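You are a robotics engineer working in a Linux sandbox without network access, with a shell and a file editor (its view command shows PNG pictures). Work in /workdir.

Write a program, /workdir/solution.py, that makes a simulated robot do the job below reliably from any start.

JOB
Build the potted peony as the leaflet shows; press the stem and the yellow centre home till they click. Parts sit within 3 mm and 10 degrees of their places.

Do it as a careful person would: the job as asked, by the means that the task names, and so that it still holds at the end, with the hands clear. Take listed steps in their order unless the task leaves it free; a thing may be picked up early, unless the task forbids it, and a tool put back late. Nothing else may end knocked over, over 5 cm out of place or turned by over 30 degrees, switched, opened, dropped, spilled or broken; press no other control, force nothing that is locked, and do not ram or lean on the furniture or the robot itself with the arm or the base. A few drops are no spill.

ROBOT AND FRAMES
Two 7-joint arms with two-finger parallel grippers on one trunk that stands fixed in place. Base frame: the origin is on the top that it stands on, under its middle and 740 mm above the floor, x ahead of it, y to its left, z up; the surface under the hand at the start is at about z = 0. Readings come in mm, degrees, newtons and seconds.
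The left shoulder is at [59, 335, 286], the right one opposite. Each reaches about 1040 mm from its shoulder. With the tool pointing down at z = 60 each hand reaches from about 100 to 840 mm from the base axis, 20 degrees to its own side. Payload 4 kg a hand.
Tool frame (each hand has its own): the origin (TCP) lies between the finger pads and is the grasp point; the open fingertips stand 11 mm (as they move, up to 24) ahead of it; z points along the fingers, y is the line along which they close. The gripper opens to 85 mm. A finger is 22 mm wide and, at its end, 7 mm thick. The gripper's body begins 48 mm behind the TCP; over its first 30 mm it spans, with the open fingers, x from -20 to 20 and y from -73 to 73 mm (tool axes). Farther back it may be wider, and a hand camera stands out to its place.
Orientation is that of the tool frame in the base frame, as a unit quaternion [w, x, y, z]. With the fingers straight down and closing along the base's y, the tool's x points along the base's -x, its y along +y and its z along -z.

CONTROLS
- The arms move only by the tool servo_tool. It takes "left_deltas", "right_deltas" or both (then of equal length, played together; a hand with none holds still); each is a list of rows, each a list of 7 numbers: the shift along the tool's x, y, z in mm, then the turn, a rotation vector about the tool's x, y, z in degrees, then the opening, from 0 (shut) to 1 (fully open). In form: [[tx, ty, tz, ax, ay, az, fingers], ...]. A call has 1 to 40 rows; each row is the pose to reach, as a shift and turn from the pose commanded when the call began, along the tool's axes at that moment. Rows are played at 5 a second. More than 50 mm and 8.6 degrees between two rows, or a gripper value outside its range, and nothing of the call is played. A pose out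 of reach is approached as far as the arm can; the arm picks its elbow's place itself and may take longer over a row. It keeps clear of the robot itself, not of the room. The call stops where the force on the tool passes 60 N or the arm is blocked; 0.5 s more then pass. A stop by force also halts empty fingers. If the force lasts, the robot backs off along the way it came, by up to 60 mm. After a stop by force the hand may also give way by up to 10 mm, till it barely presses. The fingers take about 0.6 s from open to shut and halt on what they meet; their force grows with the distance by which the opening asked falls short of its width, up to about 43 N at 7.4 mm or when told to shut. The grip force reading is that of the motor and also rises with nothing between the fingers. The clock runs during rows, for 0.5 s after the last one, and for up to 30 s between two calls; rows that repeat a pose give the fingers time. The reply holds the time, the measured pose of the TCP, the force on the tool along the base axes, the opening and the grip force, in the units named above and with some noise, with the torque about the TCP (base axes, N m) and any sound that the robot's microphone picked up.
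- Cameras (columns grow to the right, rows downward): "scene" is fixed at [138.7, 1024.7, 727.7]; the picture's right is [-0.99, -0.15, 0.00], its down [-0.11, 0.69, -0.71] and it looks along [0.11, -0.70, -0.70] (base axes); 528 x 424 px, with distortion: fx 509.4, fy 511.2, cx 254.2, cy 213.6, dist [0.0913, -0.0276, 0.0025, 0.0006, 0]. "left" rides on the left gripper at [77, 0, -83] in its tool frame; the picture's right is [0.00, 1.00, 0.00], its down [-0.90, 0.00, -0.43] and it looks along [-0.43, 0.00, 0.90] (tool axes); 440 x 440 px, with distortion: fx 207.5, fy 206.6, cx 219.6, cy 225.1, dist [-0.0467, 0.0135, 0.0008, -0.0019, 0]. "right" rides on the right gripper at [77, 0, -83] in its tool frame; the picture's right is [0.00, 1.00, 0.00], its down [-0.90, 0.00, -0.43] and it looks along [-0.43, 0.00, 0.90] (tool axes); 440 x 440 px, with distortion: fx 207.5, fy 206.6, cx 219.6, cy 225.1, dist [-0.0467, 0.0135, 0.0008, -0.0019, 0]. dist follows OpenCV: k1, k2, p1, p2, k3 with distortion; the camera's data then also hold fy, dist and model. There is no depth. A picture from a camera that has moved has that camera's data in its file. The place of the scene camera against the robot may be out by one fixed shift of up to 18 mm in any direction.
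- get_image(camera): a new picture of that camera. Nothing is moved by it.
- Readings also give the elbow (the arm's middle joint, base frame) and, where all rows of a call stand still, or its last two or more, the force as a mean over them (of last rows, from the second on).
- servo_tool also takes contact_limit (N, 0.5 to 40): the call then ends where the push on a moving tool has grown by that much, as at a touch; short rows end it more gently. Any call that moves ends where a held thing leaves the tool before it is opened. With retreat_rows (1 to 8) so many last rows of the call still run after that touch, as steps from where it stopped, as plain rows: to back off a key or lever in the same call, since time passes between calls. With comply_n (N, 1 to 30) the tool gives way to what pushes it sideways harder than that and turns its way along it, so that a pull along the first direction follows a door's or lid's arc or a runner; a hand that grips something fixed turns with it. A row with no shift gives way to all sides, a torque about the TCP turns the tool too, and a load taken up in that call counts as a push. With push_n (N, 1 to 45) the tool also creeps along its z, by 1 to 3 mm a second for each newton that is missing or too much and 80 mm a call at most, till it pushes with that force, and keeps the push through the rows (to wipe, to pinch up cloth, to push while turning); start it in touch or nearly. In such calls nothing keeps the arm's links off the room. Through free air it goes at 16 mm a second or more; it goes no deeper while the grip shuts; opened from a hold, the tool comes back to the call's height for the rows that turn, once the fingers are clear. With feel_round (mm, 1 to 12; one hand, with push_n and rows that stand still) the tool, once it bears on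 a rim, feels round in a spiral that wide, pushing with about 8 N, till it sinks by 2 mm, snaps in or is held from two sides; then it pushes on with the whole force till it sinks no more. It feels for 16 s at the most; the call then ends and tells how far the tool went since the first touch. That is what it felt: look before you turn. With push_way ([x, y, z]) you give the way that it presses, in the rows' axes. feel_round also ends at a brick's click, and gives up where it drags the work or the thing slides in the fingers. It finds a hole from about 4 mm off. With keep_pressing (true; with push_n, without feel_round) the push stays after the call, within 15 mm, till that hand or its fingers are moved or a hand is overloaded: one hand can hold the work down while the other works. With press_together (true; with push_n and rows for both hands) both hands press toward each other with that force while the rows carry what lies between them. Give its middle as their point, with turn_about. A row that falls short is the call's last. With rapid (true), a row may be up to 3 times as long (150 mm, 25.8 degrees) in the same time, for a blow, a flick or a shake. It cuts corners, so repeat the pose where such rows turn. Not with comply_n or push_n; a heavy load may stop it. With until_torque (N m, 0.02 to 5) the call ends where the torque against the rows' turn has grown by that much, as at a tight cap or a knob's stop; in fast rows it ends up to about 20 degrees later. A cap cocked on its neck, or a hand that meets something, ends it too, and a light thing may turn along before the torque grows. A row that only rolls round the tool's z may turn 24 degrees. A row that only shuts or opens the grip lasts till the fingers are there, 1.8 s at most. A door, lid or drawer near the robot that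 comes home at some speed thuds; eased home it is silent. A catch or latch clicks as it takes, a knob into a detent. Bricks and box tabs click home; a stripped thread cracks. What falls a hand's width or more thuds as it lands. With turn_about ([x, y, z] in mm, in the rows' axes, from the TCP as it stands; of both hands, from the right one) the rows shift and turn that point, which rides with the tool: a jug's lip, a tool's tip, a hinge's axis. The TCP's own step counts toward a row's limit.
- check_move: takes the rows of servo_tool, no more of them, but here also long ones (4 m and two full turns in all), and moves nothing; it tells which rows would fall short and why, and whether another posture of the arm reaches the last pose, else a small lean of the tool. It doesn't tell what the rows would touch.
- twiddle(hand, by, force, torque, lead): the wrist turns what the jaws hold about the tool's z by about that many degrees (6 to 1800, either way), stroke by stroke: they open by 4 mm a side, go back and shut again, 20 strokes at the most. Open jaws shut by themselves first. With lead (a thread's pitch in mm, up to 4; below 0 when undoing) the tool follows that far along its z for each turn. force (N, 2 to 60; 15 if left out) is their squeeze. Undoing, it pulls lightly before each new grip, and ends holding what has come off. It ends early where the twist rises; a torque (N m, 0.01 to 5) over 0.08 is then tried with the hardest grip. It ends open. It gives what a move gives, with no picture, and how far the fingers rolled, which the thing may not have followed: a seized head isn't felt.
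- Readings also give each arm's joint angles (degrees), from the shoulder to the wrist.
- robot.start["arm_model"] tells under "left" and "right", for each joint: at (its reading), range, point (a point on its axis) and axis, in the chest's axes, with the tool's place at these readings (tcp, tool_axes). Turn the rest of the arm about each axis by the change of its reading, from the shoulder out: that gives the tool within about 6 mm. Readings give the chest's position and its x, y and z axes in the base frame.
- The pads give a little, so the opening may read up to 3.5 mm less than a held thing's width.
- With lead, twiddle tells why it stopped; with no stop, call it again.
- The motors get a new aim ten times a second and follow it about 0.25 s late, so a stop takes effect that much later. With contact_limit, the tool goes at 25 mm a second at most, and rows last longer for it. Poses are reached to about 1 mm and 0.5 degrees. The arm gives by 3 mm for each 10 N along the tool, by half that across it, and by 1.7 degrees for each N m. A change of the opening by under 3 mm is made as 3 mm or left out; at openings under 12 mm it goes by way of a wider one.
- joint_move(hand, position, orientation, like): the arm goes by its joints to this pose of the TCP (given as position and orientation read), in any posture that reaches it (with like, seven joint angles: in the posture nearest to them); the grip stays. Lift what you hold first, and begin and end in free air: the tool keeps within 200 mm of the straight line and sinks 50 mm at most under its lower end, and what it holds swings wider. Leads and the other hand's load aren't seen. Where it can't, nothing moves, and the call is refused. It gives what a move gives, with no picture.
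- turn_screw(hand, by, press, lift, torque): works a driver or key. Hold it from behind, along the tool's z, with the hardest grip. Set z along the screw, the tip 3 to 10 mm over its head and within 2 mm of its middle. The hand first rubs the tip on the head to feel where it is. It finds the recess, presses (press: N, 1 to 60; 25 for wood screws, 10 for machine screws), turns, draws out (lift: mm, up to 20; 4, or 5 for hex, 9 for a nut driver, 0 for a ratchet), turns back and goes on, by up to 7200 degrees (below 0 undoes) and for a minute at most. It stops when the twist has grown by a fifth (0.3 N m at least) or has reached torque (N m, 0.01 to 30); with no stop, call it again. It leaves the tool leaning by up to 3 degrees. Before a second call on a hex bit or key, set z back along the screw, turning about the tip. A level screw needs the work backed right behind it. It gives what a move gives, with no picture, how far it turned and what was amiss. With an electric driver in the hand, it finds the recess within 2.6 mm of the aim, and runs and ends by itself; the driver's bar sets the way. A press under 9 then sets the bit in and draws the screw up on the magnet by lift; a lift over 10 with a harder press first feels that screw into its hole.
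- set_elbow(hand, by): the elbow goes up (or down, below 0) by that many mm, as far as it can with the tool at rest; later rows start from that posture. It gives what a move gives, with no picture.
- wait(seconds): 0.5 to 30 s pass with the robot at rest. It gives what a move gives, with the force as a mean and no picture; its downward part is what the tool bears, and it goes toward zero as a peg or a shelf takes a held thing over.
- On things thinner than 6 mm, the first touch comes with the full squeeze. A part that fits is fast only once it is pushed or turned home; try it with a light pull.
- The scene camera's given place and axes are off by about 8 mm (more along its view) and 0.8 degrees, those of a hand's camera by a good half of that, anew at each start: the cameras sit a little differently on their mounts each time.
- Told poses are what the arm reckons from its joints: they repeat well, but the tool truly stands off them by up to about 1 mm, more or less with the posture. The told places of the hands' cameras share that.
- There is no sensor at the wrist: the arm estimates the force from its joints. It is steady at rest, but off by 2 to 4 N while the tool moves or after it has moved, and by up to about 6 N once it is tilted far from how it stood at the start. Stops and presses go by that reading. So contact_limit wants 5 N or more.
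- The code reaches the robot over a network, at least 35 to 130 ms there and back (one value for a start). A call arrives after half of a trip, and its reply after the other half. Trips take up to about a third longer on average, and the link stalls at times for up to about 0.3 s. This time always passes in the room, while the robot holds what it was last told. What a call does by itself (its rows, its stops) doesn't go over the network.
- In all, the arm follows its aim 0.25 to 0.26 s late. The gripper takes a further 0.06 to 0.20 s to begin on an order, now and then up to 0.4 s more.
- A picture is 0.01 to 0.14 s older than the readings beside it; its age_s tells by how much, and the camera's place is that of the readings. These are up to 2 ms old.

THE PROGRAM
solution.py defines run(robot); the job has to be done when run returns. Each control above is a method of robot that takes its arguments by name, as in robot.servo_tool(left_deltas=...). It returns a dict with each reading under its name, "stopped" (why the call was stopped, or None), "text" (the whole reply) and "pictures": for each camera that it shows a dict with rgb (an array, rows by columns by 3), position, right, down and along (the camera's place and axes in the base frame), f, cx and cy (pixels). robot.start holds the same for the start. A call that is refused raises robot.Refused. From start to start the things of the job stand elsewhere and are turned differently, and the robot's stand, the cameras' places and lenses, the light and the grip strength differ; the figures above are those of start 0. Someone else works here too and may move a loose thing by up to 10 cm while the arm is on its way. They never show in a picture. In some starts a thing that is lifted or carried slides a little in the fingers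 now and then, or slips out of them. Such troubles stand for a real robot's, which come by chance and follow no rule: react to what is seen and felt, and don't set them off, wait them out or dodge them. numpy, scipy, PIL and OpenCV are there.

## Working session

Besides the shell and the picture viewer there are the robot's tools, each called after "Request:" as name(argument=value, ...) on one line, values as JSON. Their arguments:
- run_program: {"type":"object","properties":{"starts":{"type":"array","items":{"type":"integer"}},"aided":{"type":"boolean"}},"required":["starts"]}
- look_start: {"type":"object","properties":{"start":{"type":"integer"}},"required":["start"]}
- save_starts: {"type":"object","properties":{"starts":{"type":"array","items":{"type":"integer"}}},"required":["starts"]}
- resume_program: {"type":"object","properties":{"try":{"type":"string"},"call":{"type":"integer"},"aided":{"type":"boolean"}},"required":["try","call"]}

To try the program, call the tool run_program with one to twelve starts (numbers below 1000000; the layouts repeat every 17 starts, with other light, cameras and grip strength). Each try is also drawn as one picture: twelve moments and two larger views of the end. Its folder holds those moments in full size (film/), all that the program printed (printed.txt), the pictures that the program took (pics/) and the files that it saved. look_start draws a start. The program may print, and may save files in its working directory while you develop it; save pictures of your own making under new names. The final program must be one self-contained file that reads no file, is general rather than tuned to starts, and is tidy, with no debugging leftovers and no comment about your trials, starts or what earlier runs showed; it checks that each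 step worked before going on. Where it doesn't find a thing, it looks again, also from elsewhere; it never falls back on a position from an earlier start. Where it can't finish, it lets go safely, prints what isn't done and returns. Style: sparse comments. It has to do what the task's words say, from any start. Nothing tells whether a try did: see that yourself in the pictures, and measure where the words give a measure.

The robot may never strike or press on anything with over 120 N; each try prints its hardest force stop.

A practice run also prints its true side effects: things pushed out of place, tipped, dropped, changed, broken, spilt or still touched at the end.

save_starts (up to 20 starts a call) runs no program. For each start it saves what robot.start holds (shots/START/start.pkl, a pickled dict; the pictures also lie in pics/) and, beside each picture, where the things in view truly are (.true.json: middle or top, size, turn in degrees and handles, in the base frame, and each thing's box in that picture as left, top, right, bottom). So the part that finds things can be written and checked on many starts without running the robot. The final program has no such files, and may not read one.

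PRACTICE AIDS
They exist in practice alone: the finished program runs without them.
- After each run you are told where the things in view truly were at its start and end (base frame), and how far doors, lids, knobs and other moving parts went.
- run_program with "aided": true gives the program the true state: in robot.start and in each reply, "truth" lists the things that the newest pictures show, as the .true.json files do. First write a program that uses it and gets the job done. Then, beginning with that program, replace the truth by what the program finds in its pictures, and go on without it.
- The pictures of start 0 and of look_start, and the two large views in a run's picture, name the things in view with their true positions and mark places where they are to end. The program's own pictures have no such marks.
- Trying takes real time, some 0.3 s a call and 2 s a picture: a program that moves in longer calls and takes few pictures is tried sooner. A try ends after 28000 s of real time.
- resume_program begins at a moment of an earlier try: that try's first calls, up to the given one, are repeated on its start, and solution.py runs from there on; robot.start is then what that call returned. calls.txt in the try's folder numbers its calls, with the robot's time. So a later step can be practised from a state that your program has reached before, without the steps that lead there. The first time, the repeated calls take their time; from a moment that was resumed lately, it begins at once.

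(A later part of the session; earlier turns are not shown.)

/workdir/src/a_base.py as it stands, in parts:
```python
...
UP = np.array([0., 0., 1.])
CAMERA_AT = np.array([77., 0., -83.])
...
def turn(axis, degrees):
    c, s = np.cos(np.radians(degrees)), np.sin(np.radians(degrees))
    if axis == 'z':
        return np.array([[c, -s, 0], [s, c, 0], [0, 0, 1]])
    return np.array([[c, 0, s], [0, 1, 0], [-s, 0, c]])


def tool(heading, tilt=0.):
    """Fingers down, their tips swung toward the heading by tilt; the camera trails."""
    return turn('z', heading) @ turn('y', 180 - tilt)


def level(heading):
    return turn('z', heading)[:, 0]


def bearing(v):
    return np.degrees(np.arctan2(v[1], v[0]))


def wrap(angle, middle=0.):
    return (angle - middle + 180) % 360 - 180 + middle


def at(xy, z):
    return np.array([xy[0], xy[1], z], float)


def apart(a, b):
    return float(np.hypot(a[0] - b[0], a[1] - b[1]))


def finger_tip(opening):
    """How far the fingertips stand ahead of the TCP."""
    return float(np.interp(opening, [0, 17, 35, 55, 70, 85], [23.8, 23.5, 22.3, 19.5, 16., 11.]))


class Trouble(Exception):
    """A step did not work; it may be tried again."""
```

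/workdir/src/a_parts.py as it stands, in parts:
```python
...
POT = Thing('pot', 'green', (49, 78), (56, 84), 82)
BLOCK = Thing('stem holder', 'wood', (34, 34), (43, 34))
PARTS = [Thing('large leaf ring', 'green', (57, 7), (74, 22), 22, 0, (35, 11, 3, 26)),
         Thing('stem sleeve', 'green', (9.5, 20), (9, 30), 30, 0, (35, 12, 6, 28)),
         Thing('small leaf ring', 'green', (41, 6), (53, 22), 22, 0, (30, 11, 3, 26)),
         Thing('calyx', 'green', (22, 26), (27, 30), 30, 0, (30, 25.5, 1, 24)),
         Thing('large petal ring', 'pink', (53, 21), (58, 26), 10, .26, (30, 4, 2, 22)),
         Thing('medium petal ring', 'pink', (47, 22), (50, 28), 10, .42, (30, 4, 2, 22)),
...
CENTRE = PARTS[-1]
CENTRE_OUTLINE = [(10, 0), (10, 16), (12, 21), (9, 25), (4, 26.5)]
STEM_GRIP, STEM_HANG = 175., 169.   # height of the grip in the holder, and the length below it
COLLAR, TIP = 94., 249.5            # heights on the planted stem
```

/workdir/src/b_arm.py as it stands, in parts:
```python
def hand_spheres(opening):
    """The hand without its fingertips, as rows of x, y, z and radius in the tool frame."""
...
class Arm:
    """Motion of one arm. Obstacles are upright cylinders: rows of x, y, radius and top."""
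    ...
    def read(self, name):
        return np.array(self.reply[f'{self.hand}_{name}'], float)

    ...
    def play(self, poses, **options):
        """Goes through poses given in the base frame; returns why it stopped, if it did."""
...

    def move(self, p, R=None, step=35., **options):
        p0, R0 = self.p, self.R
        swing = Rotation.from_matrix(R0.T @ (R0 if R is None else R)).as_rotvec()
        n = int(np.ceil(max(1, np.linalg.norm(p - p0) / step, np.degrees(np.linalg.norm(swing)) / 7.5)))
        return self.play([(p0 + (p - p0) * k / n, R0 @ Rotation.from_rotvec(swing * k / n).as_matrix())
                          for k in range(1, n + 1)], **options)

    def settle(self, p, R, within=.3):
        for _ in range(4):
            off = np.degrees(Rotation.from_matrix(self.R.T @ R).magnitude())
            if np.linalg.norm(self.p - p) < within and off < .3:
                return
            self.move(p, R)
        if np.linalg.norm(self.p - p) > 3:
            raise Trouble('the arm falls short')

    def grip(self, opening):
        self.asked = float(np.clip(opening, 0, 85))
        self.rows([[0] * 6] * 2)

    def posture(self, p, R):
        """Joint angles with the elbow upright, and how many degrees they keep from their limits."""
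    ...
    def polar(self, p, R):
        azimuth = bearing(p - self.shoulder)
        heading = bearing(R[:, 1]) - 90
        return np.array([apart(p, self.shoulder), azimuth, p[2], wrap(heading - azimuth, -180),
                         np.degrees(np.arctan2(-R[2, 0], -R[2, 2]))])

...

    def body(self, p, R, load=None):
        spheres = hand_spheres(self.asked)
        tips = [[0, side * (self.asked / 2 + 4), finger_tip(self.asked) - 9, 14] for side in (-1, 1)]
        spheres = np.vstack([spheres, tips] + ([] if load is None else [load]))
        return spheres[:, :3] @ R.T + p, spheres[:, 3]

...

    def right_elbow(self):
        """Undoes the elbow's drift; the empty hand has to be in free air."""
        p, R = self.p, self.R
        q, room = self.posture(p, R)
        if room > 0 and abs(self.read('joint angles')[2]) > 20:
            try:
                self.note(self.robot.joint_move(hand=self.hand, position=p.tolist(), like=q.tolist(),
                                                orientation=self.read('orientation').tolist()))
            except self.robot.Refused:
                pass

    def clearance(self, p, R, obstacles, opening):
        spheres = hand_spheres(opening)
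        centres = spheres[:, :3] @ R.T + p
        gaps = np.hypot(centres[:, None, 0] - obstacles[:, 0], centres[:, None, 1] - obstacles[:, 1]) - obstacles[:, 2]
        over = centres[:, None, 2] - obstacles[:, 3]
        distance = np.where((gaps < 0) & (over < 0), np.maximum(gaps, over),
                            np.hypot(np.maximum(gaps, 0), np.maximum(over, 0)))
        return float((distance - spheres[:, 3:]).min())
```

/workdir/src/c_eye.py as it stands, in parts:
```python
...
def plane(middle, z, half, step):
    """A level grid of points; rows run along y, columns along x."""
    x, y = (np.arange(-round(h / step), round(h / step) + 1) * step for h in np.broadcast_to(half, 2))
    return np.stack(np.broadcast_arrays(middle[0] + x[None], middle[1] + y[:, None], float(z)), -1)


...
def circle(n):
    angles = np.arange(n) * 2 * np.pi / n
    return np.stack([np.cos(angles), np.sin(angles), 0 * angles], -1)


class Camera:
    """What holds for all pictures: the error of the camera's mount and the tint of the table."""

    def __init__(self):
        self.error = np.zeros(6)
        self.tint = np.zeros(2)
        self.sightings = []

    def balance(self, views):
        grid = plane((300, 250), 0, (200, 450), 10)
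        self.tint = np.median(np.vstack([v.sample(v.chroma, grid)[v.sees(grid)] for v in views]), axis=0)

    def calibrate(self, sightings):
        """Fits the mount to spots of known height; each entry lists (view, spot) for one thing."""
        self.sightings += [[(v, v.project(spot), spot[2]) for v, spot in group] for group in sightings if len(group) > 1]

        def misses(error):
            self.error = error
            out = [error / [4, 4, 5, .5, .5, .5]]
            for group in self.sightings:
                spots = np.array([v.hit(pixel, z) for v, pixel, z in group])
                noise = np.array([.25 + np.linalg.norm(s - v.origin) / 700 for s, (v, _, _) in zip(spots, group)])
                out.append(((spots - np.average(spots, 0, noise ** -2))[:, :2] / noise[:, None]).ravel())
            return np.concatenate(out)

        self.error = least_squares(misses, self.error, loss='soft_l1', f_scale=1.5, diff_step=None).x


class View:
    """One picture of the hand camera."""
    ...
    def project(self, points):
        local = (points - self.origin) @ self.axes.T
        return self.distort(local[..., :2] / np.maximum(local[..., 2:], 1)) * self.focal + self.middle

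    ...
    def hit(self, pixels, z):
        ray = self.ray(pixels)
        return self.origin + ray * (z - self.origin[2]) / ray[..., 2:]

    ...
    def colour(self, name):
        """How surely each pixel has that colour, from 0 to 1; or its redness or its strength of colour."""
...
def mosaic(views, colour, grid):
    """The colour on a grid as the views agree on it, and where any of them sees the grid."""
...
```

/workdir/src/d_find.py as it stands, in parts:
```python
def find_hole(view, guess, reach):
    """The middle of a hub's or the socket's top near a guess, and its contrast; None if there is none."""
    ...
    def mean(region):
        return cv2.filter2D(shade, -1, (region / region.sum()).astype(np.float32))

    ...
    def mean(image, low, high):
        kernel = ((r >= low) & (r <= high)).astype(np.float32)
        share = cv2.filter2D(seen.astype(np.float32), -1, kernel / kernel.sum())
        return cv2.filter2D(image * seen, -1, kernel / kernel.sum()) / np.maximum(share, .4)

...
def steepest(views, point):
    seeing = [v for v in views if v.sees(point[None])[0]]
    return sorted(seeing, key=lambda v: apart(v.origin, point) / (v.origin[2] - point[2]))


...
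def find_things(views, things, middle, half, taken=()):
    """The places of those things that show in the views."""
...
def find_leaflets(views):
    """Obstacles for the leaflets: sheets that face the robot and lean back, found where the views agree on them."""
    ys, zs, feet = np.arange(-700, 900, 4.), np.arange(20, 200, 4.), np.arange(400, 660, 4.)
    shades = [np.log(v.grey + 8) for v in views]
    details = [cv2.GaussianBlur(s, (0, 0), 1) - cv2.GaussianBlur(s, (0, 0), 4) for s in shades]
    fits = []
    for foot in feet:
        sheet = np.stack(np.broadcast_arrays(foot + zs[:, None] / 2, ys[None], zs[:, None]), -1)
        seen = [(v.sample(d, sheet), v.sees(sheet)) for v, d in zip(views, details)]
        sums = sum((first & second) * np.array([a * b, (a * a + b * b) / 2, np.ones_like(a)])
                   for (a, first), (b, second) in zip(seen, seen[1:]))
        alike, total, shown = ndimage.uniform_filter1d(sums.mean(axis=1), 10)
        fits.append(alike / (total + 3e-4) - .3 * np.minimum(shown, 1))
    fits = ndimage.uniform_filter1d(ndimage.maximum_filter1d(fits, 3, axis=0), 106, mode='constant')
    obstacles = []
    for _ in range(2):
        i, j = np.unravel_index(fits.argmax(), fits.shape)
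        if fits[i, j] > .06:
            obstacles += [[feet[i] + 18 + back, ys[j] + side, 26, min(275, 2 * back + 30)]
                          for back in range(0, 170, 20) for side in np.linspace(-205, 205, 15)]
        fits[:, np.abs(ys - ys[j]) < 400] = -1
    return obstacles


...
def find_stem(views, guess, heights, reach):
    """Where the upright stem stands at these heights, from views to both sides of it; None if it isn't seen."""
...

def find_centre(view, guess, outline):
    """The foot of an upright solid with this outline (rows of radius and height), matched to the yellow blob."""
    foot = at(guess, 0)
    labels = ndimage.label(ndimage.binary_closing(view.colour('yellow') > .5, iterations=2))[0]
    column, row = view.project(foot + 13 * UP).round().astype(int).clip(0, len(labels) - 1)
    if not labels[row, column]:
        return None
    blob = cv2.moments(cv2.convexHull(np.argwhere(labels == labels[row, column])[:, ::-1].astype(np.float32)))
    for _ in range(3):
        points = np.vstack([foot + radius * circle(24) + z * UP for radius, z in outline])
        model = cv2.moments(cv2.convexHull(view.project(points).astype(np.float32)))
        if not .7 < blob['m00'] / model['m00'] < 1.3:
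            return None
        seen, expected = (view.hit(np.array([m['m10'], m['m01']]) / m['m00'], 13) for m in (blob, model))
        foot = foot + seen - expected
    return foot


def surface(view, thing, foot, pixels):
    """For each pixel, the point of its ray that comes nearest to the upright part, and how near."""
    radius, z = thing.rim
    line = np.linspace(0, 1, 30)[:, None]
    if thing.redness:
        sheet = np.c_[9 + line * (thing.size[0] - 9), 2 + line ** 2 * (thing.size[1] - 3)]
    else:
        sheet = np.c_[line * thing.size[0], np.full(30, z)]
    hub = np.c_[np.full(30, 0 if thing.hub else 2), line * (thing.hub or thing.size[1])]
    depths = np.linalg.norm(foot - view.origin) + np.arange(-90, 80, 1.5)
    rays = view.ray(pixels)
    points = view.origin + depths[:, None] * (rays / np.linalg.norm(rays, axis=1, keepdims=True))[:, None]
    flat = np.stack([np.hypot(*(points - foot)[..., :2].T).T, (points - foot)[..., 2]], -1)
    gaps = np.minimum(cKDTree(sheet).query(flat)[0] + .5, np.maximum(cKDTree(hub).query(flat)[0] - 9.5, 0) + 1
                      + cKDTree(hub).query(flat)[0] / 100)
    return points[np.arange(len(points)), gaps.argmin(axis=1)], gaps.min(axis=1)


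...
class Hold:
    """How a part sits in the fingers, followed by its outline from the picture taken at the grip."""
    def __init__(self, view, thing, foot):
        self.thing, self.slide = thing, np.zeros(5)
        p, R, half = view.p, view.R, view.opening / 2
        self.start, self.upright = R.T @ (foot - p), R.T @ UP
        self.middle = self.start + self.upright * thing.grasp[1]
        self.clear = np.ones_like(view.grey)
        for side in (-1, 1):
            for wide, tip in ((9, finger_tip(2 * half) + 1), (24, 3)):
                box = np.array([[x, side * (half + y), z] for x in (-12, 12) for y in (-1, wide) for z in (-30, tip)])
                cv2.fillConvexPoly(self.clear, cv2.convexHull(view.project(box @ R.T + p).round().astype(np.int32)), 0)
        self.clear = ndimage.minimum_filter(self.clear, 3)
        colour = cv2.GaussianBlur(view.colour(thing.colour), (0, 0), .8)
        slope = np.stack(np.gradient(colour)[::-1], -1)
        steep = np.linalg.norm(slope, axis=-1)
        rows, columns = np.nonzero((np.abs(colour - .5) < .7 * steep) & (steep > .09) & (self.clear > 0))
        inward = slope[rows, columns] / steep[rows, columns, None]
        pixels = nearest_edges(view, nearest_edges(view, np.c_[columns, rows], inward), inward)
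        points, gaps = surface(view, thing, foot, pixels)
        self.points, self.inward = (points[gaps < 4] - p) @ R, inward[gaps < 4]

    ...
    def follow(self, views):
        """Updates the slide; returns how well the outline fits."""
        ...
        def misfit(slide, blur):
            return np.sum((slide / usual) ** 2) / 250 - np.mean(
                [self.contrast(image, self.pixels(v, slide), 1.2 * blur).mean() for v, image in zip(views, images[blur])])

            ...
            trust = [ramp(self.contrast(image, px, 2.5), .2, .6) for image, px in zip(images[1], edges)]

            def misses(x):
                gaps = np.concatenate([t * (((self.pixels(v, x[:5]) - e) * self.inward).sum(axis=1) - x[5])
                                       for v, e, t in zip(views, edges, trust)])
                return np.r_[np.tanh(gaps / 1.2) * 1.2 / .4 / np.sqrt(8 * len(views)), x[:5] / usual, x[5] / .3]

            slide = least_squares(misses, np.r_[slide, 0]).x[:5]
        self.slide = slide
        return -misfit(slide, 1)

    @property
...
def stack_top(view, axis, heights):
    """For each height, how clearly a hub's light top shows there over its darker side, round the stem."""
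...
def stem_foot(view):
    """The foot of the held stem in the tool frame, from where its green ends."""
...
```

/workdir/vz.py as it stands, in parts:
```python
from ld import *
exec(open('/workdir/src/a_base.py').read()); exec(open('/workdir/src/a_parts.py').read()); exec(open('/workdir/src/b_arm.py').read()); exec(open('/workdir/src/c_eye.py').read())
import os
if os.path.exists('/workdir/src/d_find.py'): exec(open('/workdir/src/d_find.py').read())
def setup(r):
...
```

```bash
cd /workdir && for r in runs/01*; do awk '/^yellow/{f=1} f&&/down; foot|touch:|pressed:/{print}' $r/log.txt | sed -E 's/q \[[^]]*\]//; s/stopped in row ([0-9]+).*changed/STOP\1/; s/p \[[^ ]* +[^ ]* +([^]]*)\]/z \1/; s/op [0-9.]*//' | cut -d' ' -f2- | tr '\n' '|' | tr -s ' '; echo; done | cut -c1-220; grep -h "down; foot" runs/01*/log.txt | awk '{print $4, ($0~/stopped/)}' | tr -d ':' | sort -n | awk '{printf "%s%s ", $1, $2?"":"*"}' | fold -w 230
```

```text
down; foot 239.8: z 276.6 F [-0.1 -0.3 -2.6] STOP4 heard: snap|touch: z 290. F [-0.9 -0.4 1.2] STOP6 |pressed: z 289.9 F [-8.1 -1.2 50.8] |
down; foot 239.6: z 275.7 F [ 1.9 -1. -1.6] STOP4 heard: snap|touch: z 289.9 F [0.7 1. 1.4] STOP6 |pressed: z 289.4 F [-6. 5.2 48.9] |
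down; foot 239.6: z 275.2 F [-1.4 -1.6 1.7] STOP4 heard: snap|touch: z 290. F [-1.5 -0.4 2.3] STOP6 |pressed: z 289.6 F [-8.3 -2.8 50.4] |
down; foot 240.6: z 276.3 F [-0.7 -1.2 2.2] STOP5 |touch: z 290.6 F [-1.2 -0.9 -1.1] STOP6 heard: snap|pressed: z 290.1 F [-7.1 1.8 38.9] |
down; foot 239.7: z 275.5 F [-0.5 -0.9 0.4] STOP5 heard: snap|touch: z 290. F [-0.4 0.2 1.9] STOP6 |pressed: z 289.8 F [-6.8 0.8 43.3] |
down; foot 239.8: z 276.1 F [-4.1 2.9 -2.8] STOP5 heard: snap|touch: z 290.6 F [-0.2 -0.3 0.3] STOP5 |pressed: z 290.2 F [-8.2 -1.6 47.4] |

down; foot 241.0: z 276.7 F [-1.2 -0.3 1.9] STOP5 |touch: z 291.1 F [-0.7 -0.2 1.8] STOP6 |pressed: z 290.1 F [-0.9 0.2 11.3] heard: snap|
down; foot 239.6: z 275.3 F [-1.7 1.9 -3.9] STOP5 heard: snap|touch: z 290. F [-0.4 2.4 0.2] STOP6 |pressed: z 289.5 F [-6.4 3.9 46.3] |
touch: z 279.3 F [0.3 0.3 0.6] |pressed: z 273.2 F [-6.2 -0.5 34.9] |
down; foot 239.0: z 275.4 F [ 4.7 -0.7 2.6] STOP5 heard: snap|touch: z 289.7 F [1.3 0.5 1.6] STOP6 |pressed: z 289.1 F [-2.9 5.4 51.7] |
down; foot 239.6: z 275.3 F [ 1.3 0.4 -2.9] STOP5 heard: snap|touch: z 290.1 F [ 0.1 -0.2 1.5] STOP6 |pressed: z 289.7 F [-7.8 2.5 53.1] |
down; foot 242.1: z 277.7 F [ 0.3 -1.2 1.7] STOP5 |touch: z 291.3 F [-0.5 -0.8 1.7] STOP5 |pressed: z 290.2 F [-3.6 -0.7 16.5] heard: snap|
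down; foot 241.0: z 276.6 F [0.8 0.7 1. ] STOP4 |touch: z 291.4 F [0.1 0.7 0.6] STOP6 |pressed: z 290. F [ 0.4 1.3 10.7] heard: snap|

down; foot 241.5: z 277.4 F [ 0.3 1.3 -4.3] STOP4 heard: snap|touch: z 290.1 F [-0.2 3. 1.4] STOP6 |pressed: z 290. F [-5.9 2.1 42.6] |
93.0 93.7 93.9 94.0 94.0 94.1 94.1 94.1 94.1 94.2 94.2 94.2 106.6 112.5* 115.7 115.8* 115.9 116.1 116.1 116.1 116.1 116.2 116.2 116.2 116.3 116.3 116.5 116.6 142.5* 145.9 146.0 146.0 146.0 146.1 146.1 146.1 146.2 146.2 146.2 146.2
 146.2 146.3 146.4 164.6* 167.9 167.9 167.9 168.0 168.1 168.1 168.2 168.2 168.3 168.5 168.6 168.7 177.9 180.0 188.2 194.5* 197.9* 198.0 198.0 198.1 198.1 198.1 198.2 198.3 198.3 198.4 198.6 198.8 204.3* 205.5* 207.8 207.9 207.9 20
7.9 207.9 207.9 208.0 208.1 208.2 208.3 208.3 208.6 208.9 215.1* 217.8 217.8 217.8 217.8 217.8 217.9 218.0 218.1 218.1 218.2 218.2 218.3 218.3 221.6 228.1 235.0* 235.2* 235.2* 235.3 235.6* 235.8* 236.0* 236.0* 236.1* 236.2* 236.3*
 236.3* 236.5* 236.6* 237.1* 239.0 239.6 239.6 239.6 239.6 239.7 239.8 239.8 240.6 241.0 241.0 241.5 242.1 245.3 247.7 
```

```bash
cd /workdir && python3 - <<'E'
s=open('src/b_arm.py').read()
a=s.index("    def body(self"); b=s.index("    def right_elbow")
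s=s[:a]+'''    def body(self, p, R, opening):
        """Centres and radii of spheres round the hand and the forearm."""
        spheres = hand_spheres(opening)
        centres, radii = spheres[:, :3] @ R.T + p, spheres[:, 3]
        q, _ = self.posture(p, R)
        if q is None:
            return centres, radii
        wrist = p - self.links[2] * R[:, 2]
        elbow = self.shoulder + self.links[0] * turn('z', -q[0]) @ turn('y', q[1]) @ UP
        return np.vstack([centres, wrist + np.outer([.2, .4, .6], elbow - wrist)]), np.r_[radii, 44, 44, 44]

    def clearance(self, p, R, obstacles, opening):
        centres, radii = self.body(p, R, opening)
        gaps = np.hypot(centres[:, None, 0] - obstacles[:, 0], centres[:, None, 1] - obstacles[:, 1]) - obstacles[:, 2]
        over = centres[:, None, 2] - obstacles[:, 3]
        distance = np.where((gaps < 0) & (over < 0), np.maximum(gaps, over),
                            np.hypot(np.maximum(gaps, 0), np.maximum(over, 0)))
        return float((distance - radii[:, None]).min())

    def lift_needed(self, p, R, obstacles, load=(), margin=18.):
        """How much higher the pose has to be for the hand and its load to clear the obstacles."""
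        centres, radii = self.body(p, R, self.asked or self.opening)
        tips = [[0, side * (self.opening / 2 + 4), finger_tip(self.opening) - 9, 14] for side in (-1, 1)]
        more = np.array(tips + list(load))
        centres, radii = np.vstack([centres, more[:, :3] @ R.T + p]), np.r_[radii, more[:, 3]]
        gaps = np.hypot(centres[:, None, 0] - obstacles[:, 0], centres[:, None, 1] - obstacles[:, 1]) - obstacles[:, 2]
        reach = radii[:, None] + margin
        need = obstacles[:, 3] + np.sqrt(np.maximum(reach ** 2 - np.maximum(gaps, 0) ** 2, 0)) - centres[:, None, 2]
        lift = max(np.where(gaps < reach, need, -1e3).max(), (radii + margin - centres[:, 2]).max())
        wrist = p - self.links[2] * R[:, 2] - self.shoulder
        fold = 262 ** 2 - wrist[0] ** 2 - wrist[1] ** 2
        return max(lift, np.sqrt(fold) - wrist[2]) if fold > 0 else lift

    def route(self, a, b, middle_tilt, obstacles, load):
        """Polar poses from a to b over the obstacles, and the least room that the joints have on the way."""
        d = b - a
        n = int(np.ceil(max(2, np.hypot(d[0], np.radians(d[1]) * max(a[0], b[0])) / 20, np.hypot(d[1] + d[3], d[4]) / 4)))
        share = np.linspace(0, 1, n + 1)
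        path = a + d * share[:, None]
        if middle_tilt is not None:
            path[:, 4] = np.interp(share, [0, .25, .75, 1], [a[4], middle_tilt, middle_tilt, b[4]])
        floor = np.array([c[2] + self.lift_needed(*self.pose(c), obstacles, load) for c in path])
        floor[0], floor[-1] = a[2], b[2]
        floor = np.maximum(floor, min(a[2], b[2]))
        path[:, 2] = np.minimum(np.maximum.accumulate(floor), np.maximum.accumulate(floor[::-1])[::-1])
        corners = [a]
        for c, e in zip(path, path[1:]):
            z = max(c[2], e[2])
            corners += [np.r_[c[:2], z, c[3:]], np.r_[e[:2], z, e[3:]]]
        return np.array(corners + [b]), min(self.posture(*self.pose(c))[1] for c in corners[2:-1])

    def travel(self, p, R, obstacles, load=(), step=40.):
        """Swings round the shoulder to a pose, rising over whatever is in the way."""
        a, b = self.polar(self.p, self.R), self.polar(p, R)
        routes = []
        for middle_tilt in (None, 15, 0, -15, 30):
            routes.append(self.route(a, b, middle_tilt, obstacles, load))
            if routes[-1][1] > 4:
                break
        corners = max(routes, key=lambda route: route[1])[0]
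        e = np.diff(corners, axis=0)
        lengths = np.maximum(np.sqrt(e[:, 0] ** 2 + (np.radians(e[:, 1]) * corners[1:, 0]) ** 2 + e[:, 2] ** 2) / step,
                             np.hypot(e[:, 1] + e[:, 3], e[:, 4]) / 7.5)
        run = np.r_[0, np.cumsum(lengths + 1e-9)]
        marks = np.linspace(0, run[-1], int(np.ceil(run[-1])) + 1)[1:]
        self.go([self.pose([np.interp(m, run, column) for column in corners.T]) for m in marks])

'''+s[b:s.index("    def clearance(self, p, R, obstacles, opening):\n        spheres")].rstrip()+'\n'
a=s.index("    def move(self"); b=s.index("    def settle")
s=s[:a]+'''    def go(self, poses):
        stopped = self.play(poses)
        if stopped:
            raise Trouble(stopped)

    def line(self, p, R, step):
        p0, R0 = self.p, self.R
        swing = Rotation.from_matrix(R0.T @ (R0 if R is None else R)).as_rotvec()
        n = int(np.ceil(max(1, np.linalg.norm(p - p0) / step, np.degrees(np.linalg.norm(swing)) / 7.5)))
        return [(p0 + (p - p0) * k / n, R0 @ Rotation.from_rotvec(swing * k / n).as_matrix()) for k in range(1, n + 1)]

    def move(self, p, R=None, step=35.):
        self.go(self.line(p, R, step))

    def feel(self, p, R=None, step=4., force=6.):
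        """Moves until it touches something; returns whether it did."""
        stopped = self.play(self.line(p, R, step), contact_limit=force)
        if stopped and 'left the tool' in stopped:
            raise Trouble(stopped)
        return bool(stopped)

    def press(self, most):
        """Pushes straight down in small steps until a snap is heard or the force is reached."""
        rest = self.read('wrist_force')[2]
        for _ in range(16):
            if 'snap' in self.heard or self.read('wrist_force')[2] - rest > most:
                break
            if self.rows([[*self.R.T @ (-1.8 * UP), 0, 0, 0]]):
                break
        return 'snap' in self.heard

'''+s[b:]
open('src/b_arm.py','w').write(s)

s=open('src/d_find.py').read()
a=s.index("def find_centre"); b=s.index("def surface")
s=s[:a]+'''def find_centre(view, guess):
    """The foot of the upright yellow centre, by matching its outline to the yellow blob near a guess."""
    foot = guess
    labels = ndimage.label(ndimage.binary_closing(view.colour('yellow') > .5, iterations=2))[0]
    column, row = view.project(foot + 13 * UP).round().astype(int).clip(0, len(labels) - 1)
    if not labels[row, column]:
        return None
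    blob = cv2.moments(cv2.convexHull(np.argwhere(labels == labels[row, column])[:, ::-1].astype(np.float32)))
    for _ in range(3):
        points = np.vstack([foot + radius * circle(24) + z * UP for radius, z in CENTRE_OUTLINE])
        model = cv2.moments(cv2.convexHull(view.project(points).astype(np.float32)))
        if not .7 < blob['m00'] / model['m00'] < 1.35:
            return None
        seen, expected = (view.hit(np.array([m['m10'], m['m01']]) / m['m00'], foot[2] + 13) for m in (blob, model))
        foot = foot + seen - expected
    return foot


def find_axis(view, thing, guess, reach):
    """Where exactly an upright thing stands, or None."""
    if thing is CENTRE:
        return find_centre(view, at(guess, 0))
    hole, contrast = find_hole(view, at(guess, thing.hub), reach)
    return hole if contrast > .17 else None


def find_clutter(views, known):
    """Low obstacles for whatever else has a colour."""
    grid = plane(TABLE_MIDDLE, 25, np.add(TABLE_HALF, 100), 5)
    coloured = ndimage.binary_opening(mosaic(views, 'strength', grid)[0] > .2, iterations=2)
    coloured = ndimage.binary_closing(coloured, iterations=3)[::5, ::5]
    return [[x, y, 22, 60] for x, y, _ in grid[::5, ::5][coloured] if all(apart((x, y), k) > k[2] + 40 for k in known)]


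'''+s[b:]
s=s.replace("for side in np.linspace(-205, 205, 15)]","for side in np.linspace(-235, 195, 15)]")
s=s.replace("""        self.slide = slide
        return -misfit(slide, 1)
""","""        if misfit(slide, 1) < misfit(self.slide, 1) - .06:
            self.slide = slide
        return -misfit(self.slide, 1)
""")
s=s.replace("""        self.start, self.upright = R.T @ (foot - p), R.T @ UP
""","""        self.start, self.upright = R.T @ (foot - p) * [1, 0, 1], R.T @ UP
        foot = p + R @ self.start
""")
open('src/d_find.py','w').write(s)
E
cat >> src/a_parts.py <<'E'
TABLE_MIDDLE, TABLE_HALF = np.array([330., 260.]), np.array([340., 560.])
ROBOT = [[60, 330, 55, 330], [60, -330, 55, 400], [-20, 0, 70, 400]]
SURVEYS = [[(365, 690, 420, -90), (365, 510, 420, -95), (365, 330, 420, -110), (365, 150, 420, -130),
            (365, -30, 420, -150), (260, -70, 420, -180)],
           [(470, -60, 410, -170), (290, 30, 410, -175), (480, 200, 410, -140), (300, 480, 410, -120),
            (480, 560, 410, -100), (280, 700, 410, -60)]]
E
cat > src/e_job.py <<'E'


def grasp_pose(thing, place, heading):
    tilt, height, behind, opening = thing.grasp
    R = tool(heading, tilt)
    return at(place, height) - behind * level(heading) - R @ [11, 0, finger_tip(opening)], R


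class Builder:
    def __init__(self, robot):
        self.robot, self.arm, self.camera = robot, Arm(robot, 'left'), Camera()
        self.places, self.fixed = {}, list(ROBOT)
        self.planted, self.built = False, []

    @property
    def seat(self):
        return COLLAR + sum(part.hub for part in self.built)

    @property
    def loose(self):
        return [part for part in PARTS if part not in self.built]

    def look(self):
        picture = self.robot.get_image(camera='left')['pictures']['left']
        return View(self.camera, picture, self.arm.p, self.arm.R, self.arm.opening)

    def obstacles(self, *without):
        """Everything that the hand has to keep off; 'stem' and 'plant' may be left out as well as things."""
        rows = self.fixed + [[*place, *thing.size] for thing, place in self.places.items() if thing not in without]
        holder = POT if self.planted else BLOCK
        if holder in self.places and 'stem' not in without:
            rows.append([*self.places[holder], 10, TIP if self.planted else 201])
        foot = COLLAR
        for part in self.built if 'plant' not in without else ():
            rows.append([*self.places[POT], part.size[0], foot + part.size[1]])
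            foot += part.hub
        return np.array(rows, float)

    def choose(self, poses, obstacles, opening, preferred):
        """The heading at which these poses leave the most room, to the obstacles and in the joints."""
        azimuth = bearing(poses(0)[0][0] - self.arm.shoulder)

        def merit(heading):
            room = min(self.arm.posture(p, R)[1] for p, R in poses(heading))
            clear = min(self.arm.clearance(p, R, obstacles, opening) for p, R in poses(heading))
            return (min(room, 20) + 4 * min(room, 4) + min(clear, 30) + 3 * min(clear, 8)
                    - abs(wrap(heading - azimuth - preferred)) / 30)

        return max(azimuth + np.arange(-320, -35, 8), key=merit)

    def look_at(self, target, heading, tilt=10., back=55., above=175.):
        """Takes a picture from behind and above a point, from higher up where something is in the way."""
        R = tool(heading, tilt)
        p = target - back * level(heading) + above * UP - R @ CAMERA_AT
        obstacles = self.obstacles()
        self.arm.travel(p + max(self.arm.lift_needed(p, R, obstacles), 0) * UP, R, obstacles)
        return self.look()

    def rise(self, z=335.):
        if self.arm.p[2] < z:
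            self.arm.move(at(self.arm.p, z))

    def survey(self, stations):
        self.rise()
        views = []
        for x, y, z, heading in stations:
            self.arm.travel(np.array([x, y, z]) - tool(heading) @ CAMERA_AT, tool(heading), self.obstacles())
            views.append(self.look())
        return views

    def update(self, views, middle=TABLE_MIDDLE, half=TABLE_HALF):
        """Notes where the things that are still to be used show in the views; returns those."""
        things = self.loose + ([] if self.planted else [POT, BLOCK])
        taken = [[*self.places[t], t.size[0] + 8] for t in (POT, BLOCK) if t not in things and t in self.places]
        found = find_things(views, things, middle, half, taken)
        self.places.update(found)
        return found

    def search(self, thing):
        """Looks all over the table for a thing whose place isn't known."""
        for stations in SURVEYS:
            if thing not in self.places:
                self.update(self.survey(stations))
        if thing not in self.places:
            raise Trouble(f'the {thing.name} is not to be seen')
        return self.places[thing]

    def prepare(self):
        """Parks the other arm, maps the table and calibrates the camera."""
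        right = Arm(self.robot, 'right')
        right.move(at(right.p, max(right.p[2], 380)))
        right.travel(*right.pose([330, -55, 380, -60, 0]), np.array([[0., 0, 0, 0]]))
        views = self.survey(SURVEYS[0])
        self.camera.balance(views)
        self.update(views)
        groups = []
        for thing, place in self.places.items():
            holes = [(v, *find_hole(v, at(place, thing.hub), 16)) for v in steepest(views, at(place, thing.hub))[:3] if thing.hub]
            groups.append([(v, hole) for v, hole, contrast in holes if contrast > .3])
        self.camera.calibrate(groups)
        self.update(views)
        leaflets = find_leaflets(views)
        self.fixed += leaflets + find_clutter(views, self.obstacles().tolist() + leaflets)
        self.sight_socket()

    def sight_socket(self):
        sightings = []
        for turned, tilt, back in ((-280, 0, 0), (-280, 25, 110), (-180, 0, 0), (-180, 25, 95), (-80, 25, 110), (-80, 0, 0)):
            socket = at(self.search(POT), POT.hub)
            view = self.look_at(socket, bearing(socket - self.arm.shoulder) + turned, tilt, back, 170 - back / 3)
            hole, contrast = find_hole(view, socket, 15)
            if contrast > .5:
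                sightings.append((view, hole))
            else:
                self.update([view], socket, 140)
                self.camera.calibrate([sightings])
                sightings = []
        self.camera.calibrate([sightings])
        self.places[POT] = np.mean([v.hit(pixel, z)[:2] for v, pixel, z in self.camera.sightings[-1]], axis=0) \
            if len(sightings) > 1 else self.places[POT]

    def holding(self, width):
        if self.arm.opening < width - 4:
            raise Trouble('it has left the fingers')

    def take_stem(self):
        arm = self.arm
        place = self.search(BLOCK)
        arm.grip(30)
        heading = self.choose(lambda h: [(at(place, STEM_GRIP), tool(h))] + [
            (at(place, 255) + side * level(h + 90), tool(h)) for side in (-55, 55)], self.obstacles('stem'), 30, -100)
        R, views = tool(heading), []
        for side in (-55, 55):
            arm.travel(at(place, 255) + side * level(heading + 90), R, self.obstacles())
            arm.right_elbow()
            views.append(self.look())
        spot = find_stem(views, place, np.arange(120, 190, 5.), 25)
        if spot is None:
            del self.places[BLOCK]
            self.update(views, place, 140)
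            raise Trouble('the stem is not where it was')
        self.places[BLOCK] = spot
        arm.move(at(spot, 240), R)
        arm.settle(at(spot, 235), R)
        if arm.feel(at(spot, STEM_GRIP), R, step=5):
            raise Trouble('the fingers met the stem')
        arm.grip(0)
        if not 5 < arm.opening < 11:
            raise Trouble('the stem is not between the fingers')
        arm.move(arm.p + 55 * UP, R, step=12)
        self.holding(8)

    def aim_stem(self, socket, heading):
        """Looks at the socket and the held stem from both sides; returns the socket and the stem's foot in the tool."""
        arm, R = self.arm, tool(heading)
        load = [[0, 0, z, 12] for z in (40, 80, 120, 160)]
        holes, feet = [], []
        for side in (-85, 85):
            p = at(socket, 290) + side * level(heading + 90)
            obstacles = self.obstacles('stem')
            arm.travel(p + max(arm.lift_needed(p, R, obstacles, load), 0) * UP, R, obstacles, load)
            self.holding(8)
            view = self.look()
            holes.append(find_axis(view, POT, socket, 12))
            feet.append(stem_foot(view))
        if any(hole is None for hole in holes) or apart(*holes) > 2.5:
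            self.update([view], socket, 150)
            return None, None
        feet = [foot for foot in feet if foot is not None]
        slid = feet and all(abs(foot[0]) > 3 for foot in feet[-1:])
        return np.mean(holes, axis=0), feet[-1] * [1, 0, 1] if slid else np.array([0, 0, STEM_HANG])

    def set_stem(self):
        """Puts the held stem into the socket and presses it home."""
        arm = self.arm
        for shift in (0, 0, 3, -3, 6, -6):
            place = self.places[POT]
            heading = self.choose(lambda h: [(at(place, 222), tool(h))] + [
                (at(place, 290) + side * level(h + 90), tool(h)) for side in (-85, 85)], self.obstacles('stem'), 10, -100)
            socket, foot = self.aim_stem(at(place, POT.hub), heading)
            if socket is None:
                continue
            self.places[POT] = socket[:2]
            R = tool(heading, np.degrees(np.arctan2(foot[0], foot[2])))
            over = socket + shift * level(heading) - R @ foot
            arm.move(over + 18 * UP, R)
            arm.settle(over + 12 * UP, R)
            arm.heard = ''
            arm.feel(over - 40 * UP, R, force=7)
            if arm.p[2] < over[2] - 16 and arm.press(44):
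                self.planted = True
                arm.grip(30)
                arm.move(arm.p - 70 * R[:, 2])
                return
            arm.move(at(arm.p, over[2] + 25), R, step=10)
        raise Trouble('the stem does not go home')

    def pick(self, thing):
        """Takes a part from the table; returns its hold."""
        arm = self.arm
        place = self.search(thing)
        arm.grip(thing.grasp[3])
        heading = self.choose(lambda h: [grasp_pose(thing, place, h)], self.obstacles(thing), thing.grasp[3], -120)
        above = self.look_at(at(place, thing.hub), heading)
        arm.right_elbow()
        del self.places[thing]
        if apart(self.update([above], place, 130).get(thing, place + 99), place) > 12:
            raise Trouble(f'the {thing.name} is not where it was')
        first = find_axis(above, thing, self.places[thing], 10)
        if first is None:
            raise Trouble(f'the {thing.name} does not stand upright')
        p, R = grasp_pose(thing, first, heading)
        hover = p + (thing.size[1] - thing.grasp[1] + 12) * UP
        arm.travel(hover, R, self.obstacles(thing))
        arm.settle(hover, R)
        near = self.look()
        second = find_axis(near, thing, first, 5)
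        if second is None or apart(first, second) > 3:
            raise Trouble(f'the {thing.name} has moved or does not stand upright')
        if thing.hub:
            self.camera.calibrate([[(above, first), (near, second)]])
        place = self.places[thing] = (find_axis(above, thing, first, 3) + find_axis(near, thing, second, 3))[:2] / 2
        p, R = grasp_pose(thing, place, heading)
        arm.settle(at(p, hover[2]), R)
        arm.feel(p, R)
        if arm.p[2] > p[2] + 4:
            raise Trouble(f'the fingers met the {thing.name}')
        arm.grip(0)
        if abs(arm.opening - thing.width) > (3 if thing.width < 30 else 7):
            raise Trouble(f'the {thing.name} is not between the fingers')
        hold = Hold(self.look(), thing, at(place, 0))
        self.home = arm.p, R
        arm.move(arm.p + 35 * UP, R, step=12)
        self.holding(hold.width)
        return hold

    def thread_pose(self, hold, heading, z, ahead=0., side=0.):
        """The pose that holds the part upright with its foot on the stem's axis at height z."""
        R = tool(heading, hold.thing.grasp[0] + np.clip(hold.slide[3], -3, 9))
        return at(self.places[POT], z) + ahead * level(heading) + side * level(heading + 90) - R @ hold.foot, R

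    def aim(self, hold):
        """Carries the part to the plant and measures the stem and the part's seat in the fingers."""
        arm = self.arm
        for attempt in range(4):
            heading = self.choose(lambda h: [self.thread_pose(hold, h, z, 0, side) for z, side in
                                             ((self.seat, 0), (275, -70), (275, 70))],
                                  self.obstacles(hold.thing, POT, 'stem', 'plant'), hold.width, -110 - 25 * attempt)
            views = []
            sides = sorted((-70, 70), key=lambda side: apart(self.thread_pose(hold, heading, 0, 0, side)[0], arm.p))
            for side in sides:
                arm.travel(*self.thread_pose(hold, heading, 282, 0, side), self.obstacles(hold.thing), hold.load)
                self.holding(hold.width)
                views.append(self.look())
            heights = np.linspace(max(self.seat + 4, 210), 245, 8)
            for reach in (12, 115):
                axis = find_stem(views, self.places[POT], heights, reach)
                if axis is not None:
                    moved, self.places[POT] = apart(axis, self.places[POT]), axis
                    if moved < 12:
                        hold.follow(views)
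                        return heading
                    break
        raise Trouble('the stem is not to be seen')

    def thread(self, hold):
        """Guides the part over the tip and down to its seat, and lets go; returns whether the seat was felt."""
        arm, thing = self.arm, hold.thing
        heading = self.aim(hold)
        lowest = self.seat + (8 if thing.width > 30 else -3)
        arm.move(*self.thread_pose(hold, heading, TIP + 20))
        for ahead in (0, 2.5, -2.5):
            arm.move(*self.thread_pose(hold, heading, TIP + 12, ahead), step=8)
            self.holding(hold.width)
            hold.follow([self.look()])
            arm.settle(*self.thread_pose(hold, heading, TIP + 8, ahead))
            arm.heard = ''
            touched = arm.feel(*self.thread_pose(hold, heading, lowest, ahead), step=5)
            foot = (arm.p + arm.R @ hold.foot)[2]
            if foot < TIP - (5 if thing is CENTRE else 7):
                break
        else:
            arm.move(*self.thread_pose(hold, heading, TIP + 25), step=8)
            raise Trouble(f'the {thing.name} does not go over the tip')
        if touched and foot > self.seat + 12:
            touched = arm.feel(*self.thread_pose(hold, heading, lowest, ahead), step=5)
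            foot = (arm.p + arm.R @ hold.foot)[2]
        arm.grip(arm.opening + 6)
        arm.move(arm.p + 18 * UP - 5 * level(heading), step=10)
        arm.move(arm.p - 60 * arm.R[:, 2])
        self.rise(310)
        return touched and abs(foot - self.seat) < 3 and 'thud' not in arm.heard

    def stack_height(self):
        """Feels down along the stem for the top of what is on it."""
        arm = self.arm

        def pose(heading, z):
            R = tool(heading, 35)
            return at(self.places[POT], z) - R @ [11, 0, finger_tip(13)], R

        heading = self.choose(lambda h: [pose(h, self.seat), pose(h, TIP + 20)], self.obstacles(POT, 'stem', 'plant'), 13, -110)
        arm.grip(13)
        arm.travel(*pose(heading, TIP + 25), self.obstacles())
        arm.settle(*pose(heading, TIP + 10))
        arm.feel(*pose(heading, self.seat - 3), step=5)
        height = arm.p[2] - pose(heading, 0)[0][2]
        arm.move(*pose(heading, TIP + 25))
        return height

    def is_mounted(self, thing):
        """Checks by eye or by touch whether the part is on the stem at its place."""
        top = self.seat + thing.hub
        if thing.colour == 'green':
            return abs(self.stack_height() - top) < 3
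        axis = self.places[POT]
        view = self.look_at(at(axis, top), bearing(axis - self.arm.shoulder) - 110, 25, 105, 125)
        if thing is CENTRE:
            foot = find_centre(view, at(axis, top + 2))
            return foot is not None and apart(foot, axis) < 5
        return stack_top(view, axis, top + np.arange(-3, 3.1, .5)).max() > .4

    def put_back(self, hold):
        """Sets the held part down where it was taken from."""
        arm, (p, R) = self.arm, self.home
        arm.travel(p + 35 * UP, R, self.obstacles(hold.thing), hold.load)
        arm.feel(p - 8 * UP, R)
        arm.grip(arm.opening + 8)

    def back_off(self):
        """Lets go and takes the hand up."""
        arm = self.arm
        arm.grip(max(arm.asked, arm.opening + 8, 22))
        arm.move(arm.p + 40 * UP, step=12)

    def plant(self):
        for _ in range(6):
            try:
                self.take_stem()
                self.set_stem()
                return
            except Trouble as trouble:
                print('Again:', trouble)
                if self.planted:
                    return
                self.back_off()
        raise Trouble('the stem is not in the pot')

    def mount(self, thing):
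        for _ in range(8):
            hold = None
            try:
                hold = self.pick(thing)
                felt = self.thread(hold)
                del self.places[thing]
                if felt and thing.colour == 'green' or self.is_mounted(thing):
                    self.built.append(thing)
                    return
                print(f'Again: the {thing.name} is not on its seat')
            except Trouble as trouble:
                print('Again:', trouble)
                if hold and self.arm.asked == 0 and self.arm.opening > hold.width - 4:
                    self.put_back(hold)
                elif hold:
                    self.places.pop(thing, None)
                self.back_off()
        raise Trouble(f'the {thing.name} is not on the stem')

    def press_centre(self):
        """Presses the yellow centre home with the shut fingertips."""
        arm, axis = self.arm, self.places[POT]
        top = self.seat + CENTRE.size[1] + finger_tip(0)
        R = tool(self.choose(lambda h: [(at(axis, top), tool(h))], self.obstacles(POT, 'stem', 'plant'), 0, -110))
        arm.grip(0)
        arm.travel(at(axis, top + 30), R, self.obstacles())
        arm.settle(at(axis, top + 15), R)
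        arm.feel(at(axis, top - 3), R, step=3)
        home = arm.press(46)
        arm.move(at(axis, top + 50), R)
        if not home:
            raise Trouble('the yellow centre has not clicked')

    def build(self):
        self.prepare()
        self.plant()
        for thing in PARTS:
            self.mount(thing)
        if 'snap' not in self.arm.heard:
            self.press_centre()
        self.rise(380)


def run(robot):
    builder = Builder(robot)
    try:
        builder.build()
        print('The peony is built.')
    except (Trouble, robot.Refused) as trouble:
        print('Not finished:', trouble)
        print('Not on the stem:', ', '.join(part.name for part in builder.loose) or 'nothing')
E
python3 - <<'E'
s=open('/workdir/src/d_find.py').read()
s=s.replace("""        self.thing, self.slide = thing, np.zeros(5)
""","""        self.thing, self.slide, self.width = thing, np.zeros(5), view.opening
""")
s=s.replace("""        self.clear = np.ones_like(view.grey)
""","""        self.load = [[*self.start + R.T @ (14 * UP + max(thing.size[0] - 16, 0) * way), 16] for way in circle(12)]
        self.clear = np.ones_like(view.grey)
""")
open('/workdir/src/d_find.py','w').write(s)
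E
cat > src/x_dev.py <<'E'


import pickle, sys, time, traceback
np.set_printoptions(precision=1, suppress=True, linewidth=200)
_print = print
_run = run
def run(robot):
    global print
    LOG = open('log.txt', 'w'); pics = []; T = {t['name']: t for t in robot.start.get('truth', [])}; S = {'t': 0}
    def log(*a): LOG.write('%.0f ' % S['t'] + ' '.join(map(str, a)) + '\n'); LOG.flush()
    def print(*a): _print(*a); log('PRINT', *a)
    look, note = Builder.look, Arm.note
    gi = robot.get_image
    def look2(self):
        r = gi(camera='left'); pic = r['pictures']['left']
        for t in r.get('truth', []): T[t['name']] = t
        f = sys._getframe(1); tag = f.f_code.co_name + '/' + f.f_back.f_code.co_name
        pics.append(dict(tag=tag, pic=pic, p=self.arm.p, R=self.arm.R, op=self.arm.opening, truth=r.get('truth'), T=dict(T), t=S['t'], error=self.camera.error.copy(), tint=self.camera.tint, built=len(self.built), places={k.name: v for k, v in self.places.items()}))
        return View(self.camera, pic, self.arm.p, self.arm.R, self.arm.opening)
    Builder.look = look2
    def note2(self, r):
        S['t'] = r['t']; h = [l for l in r['text'].split('\n') if l.startswith('heard')]
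        if r['stopped'] and 'changed by as much' not in r['stopped'] or h: log('  !!', r[self.hand + '_position'], r[self.hand + '_opening'], (r['stopped'] or '')[:110], h)
        return note(self, r)
    Arm.note = note2
    def wrapm(cls, name, show):
        f = getattr(cls, name)
        def g(self, *a, **k):
            r = f(self, *a, **k); show(self, r, *a, **k); return r
        setattr(cls, name, g)
    def ch(self, h, poses, o, op, pref):
        P = poses(h); log('  heading rel %d room %d clear %d' % (h - bearing(poses(0)[0][0] - self.arm.shoulder), min(self.arm.posture(*x)[1] for x in P), min(self.arm.clearance(*x, o, op) for x in P)))
    wrapm(Builder, 'choose', ch)
    wrapm(Builder, 'prepare', lambda s, r: log('prepared', s.camera.error, {k.name[:11]: v.round().tolist() for k, v in s.places.items()}, len(s.fixed)))
    wrapm(Builder, 'pick', lambda s, r, t: log('picked', t.name, s.places[t], 'w', r.width, 'foot', r.foot, 'pic', len(pics)))
    wrapm(Builder, 'aim', lambda s, r, h: log('  stem', s.places[POT], 'pic', len(pics)))
    wrapm(Builder, 'aim_stem', lambda s, r, *a: log('  socket', r, 'pic', len(pics)))
    wrapm(Builder, 'thread', lambda s, r, h: log('  threaded', r))
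    wrapm(Builder, 'is_mounted', lambda s, r, h: log('  mounted', r))
    wrapm(Builder, 'stack_height', lambda s, r: log('  stack', r))
    wrapm(Hold, 'follow', lambda s, r, v: log('  follow %.2f' % r, s.slide))
    wrapm(Arm, 'feel', lambda s, r, p, *a, **k: log('  feel', r, 'short %.1f' % (s.p[2] - p[2]), 'z %.1f' % s.p[2], sys._getframe(2).f_code.co_name))
    wrapm(Arm, 'press', lambda s, r, *a: log('  press', r, s.p[2], s.read('wrist_force')))
    try: _run(robot)
    except Exception: print(traceback.format_exc())
    pickle.dump(pics, open('log.pkl', 'wb'))
E
cat > mk.sh <<'E'
#!/bin/sh
cd /workdir/src; cat a_base.py a_parts.py b_arm.py c_eye.py d_find.py e_job.py > ../final.py
if [ "$1" = final ]; then cp ../final.py ../solution.py; else cat ../final.py x_dev.py > ../solution.py; fi
python3 -c "import ast;ast.parse(open('/workdir/solution.py').read())"; python3 -m pyflakes ../final.py 2>/dev/null; wc -l ../final.py
E
chmod +x mk.sh; ./mk.sh; df -h /workdir | tail -1; du -sh runs
```

```text
1154 ../final.py
/dev/vda        252G  3.0G   79G   4% /
1.6G	runs
```

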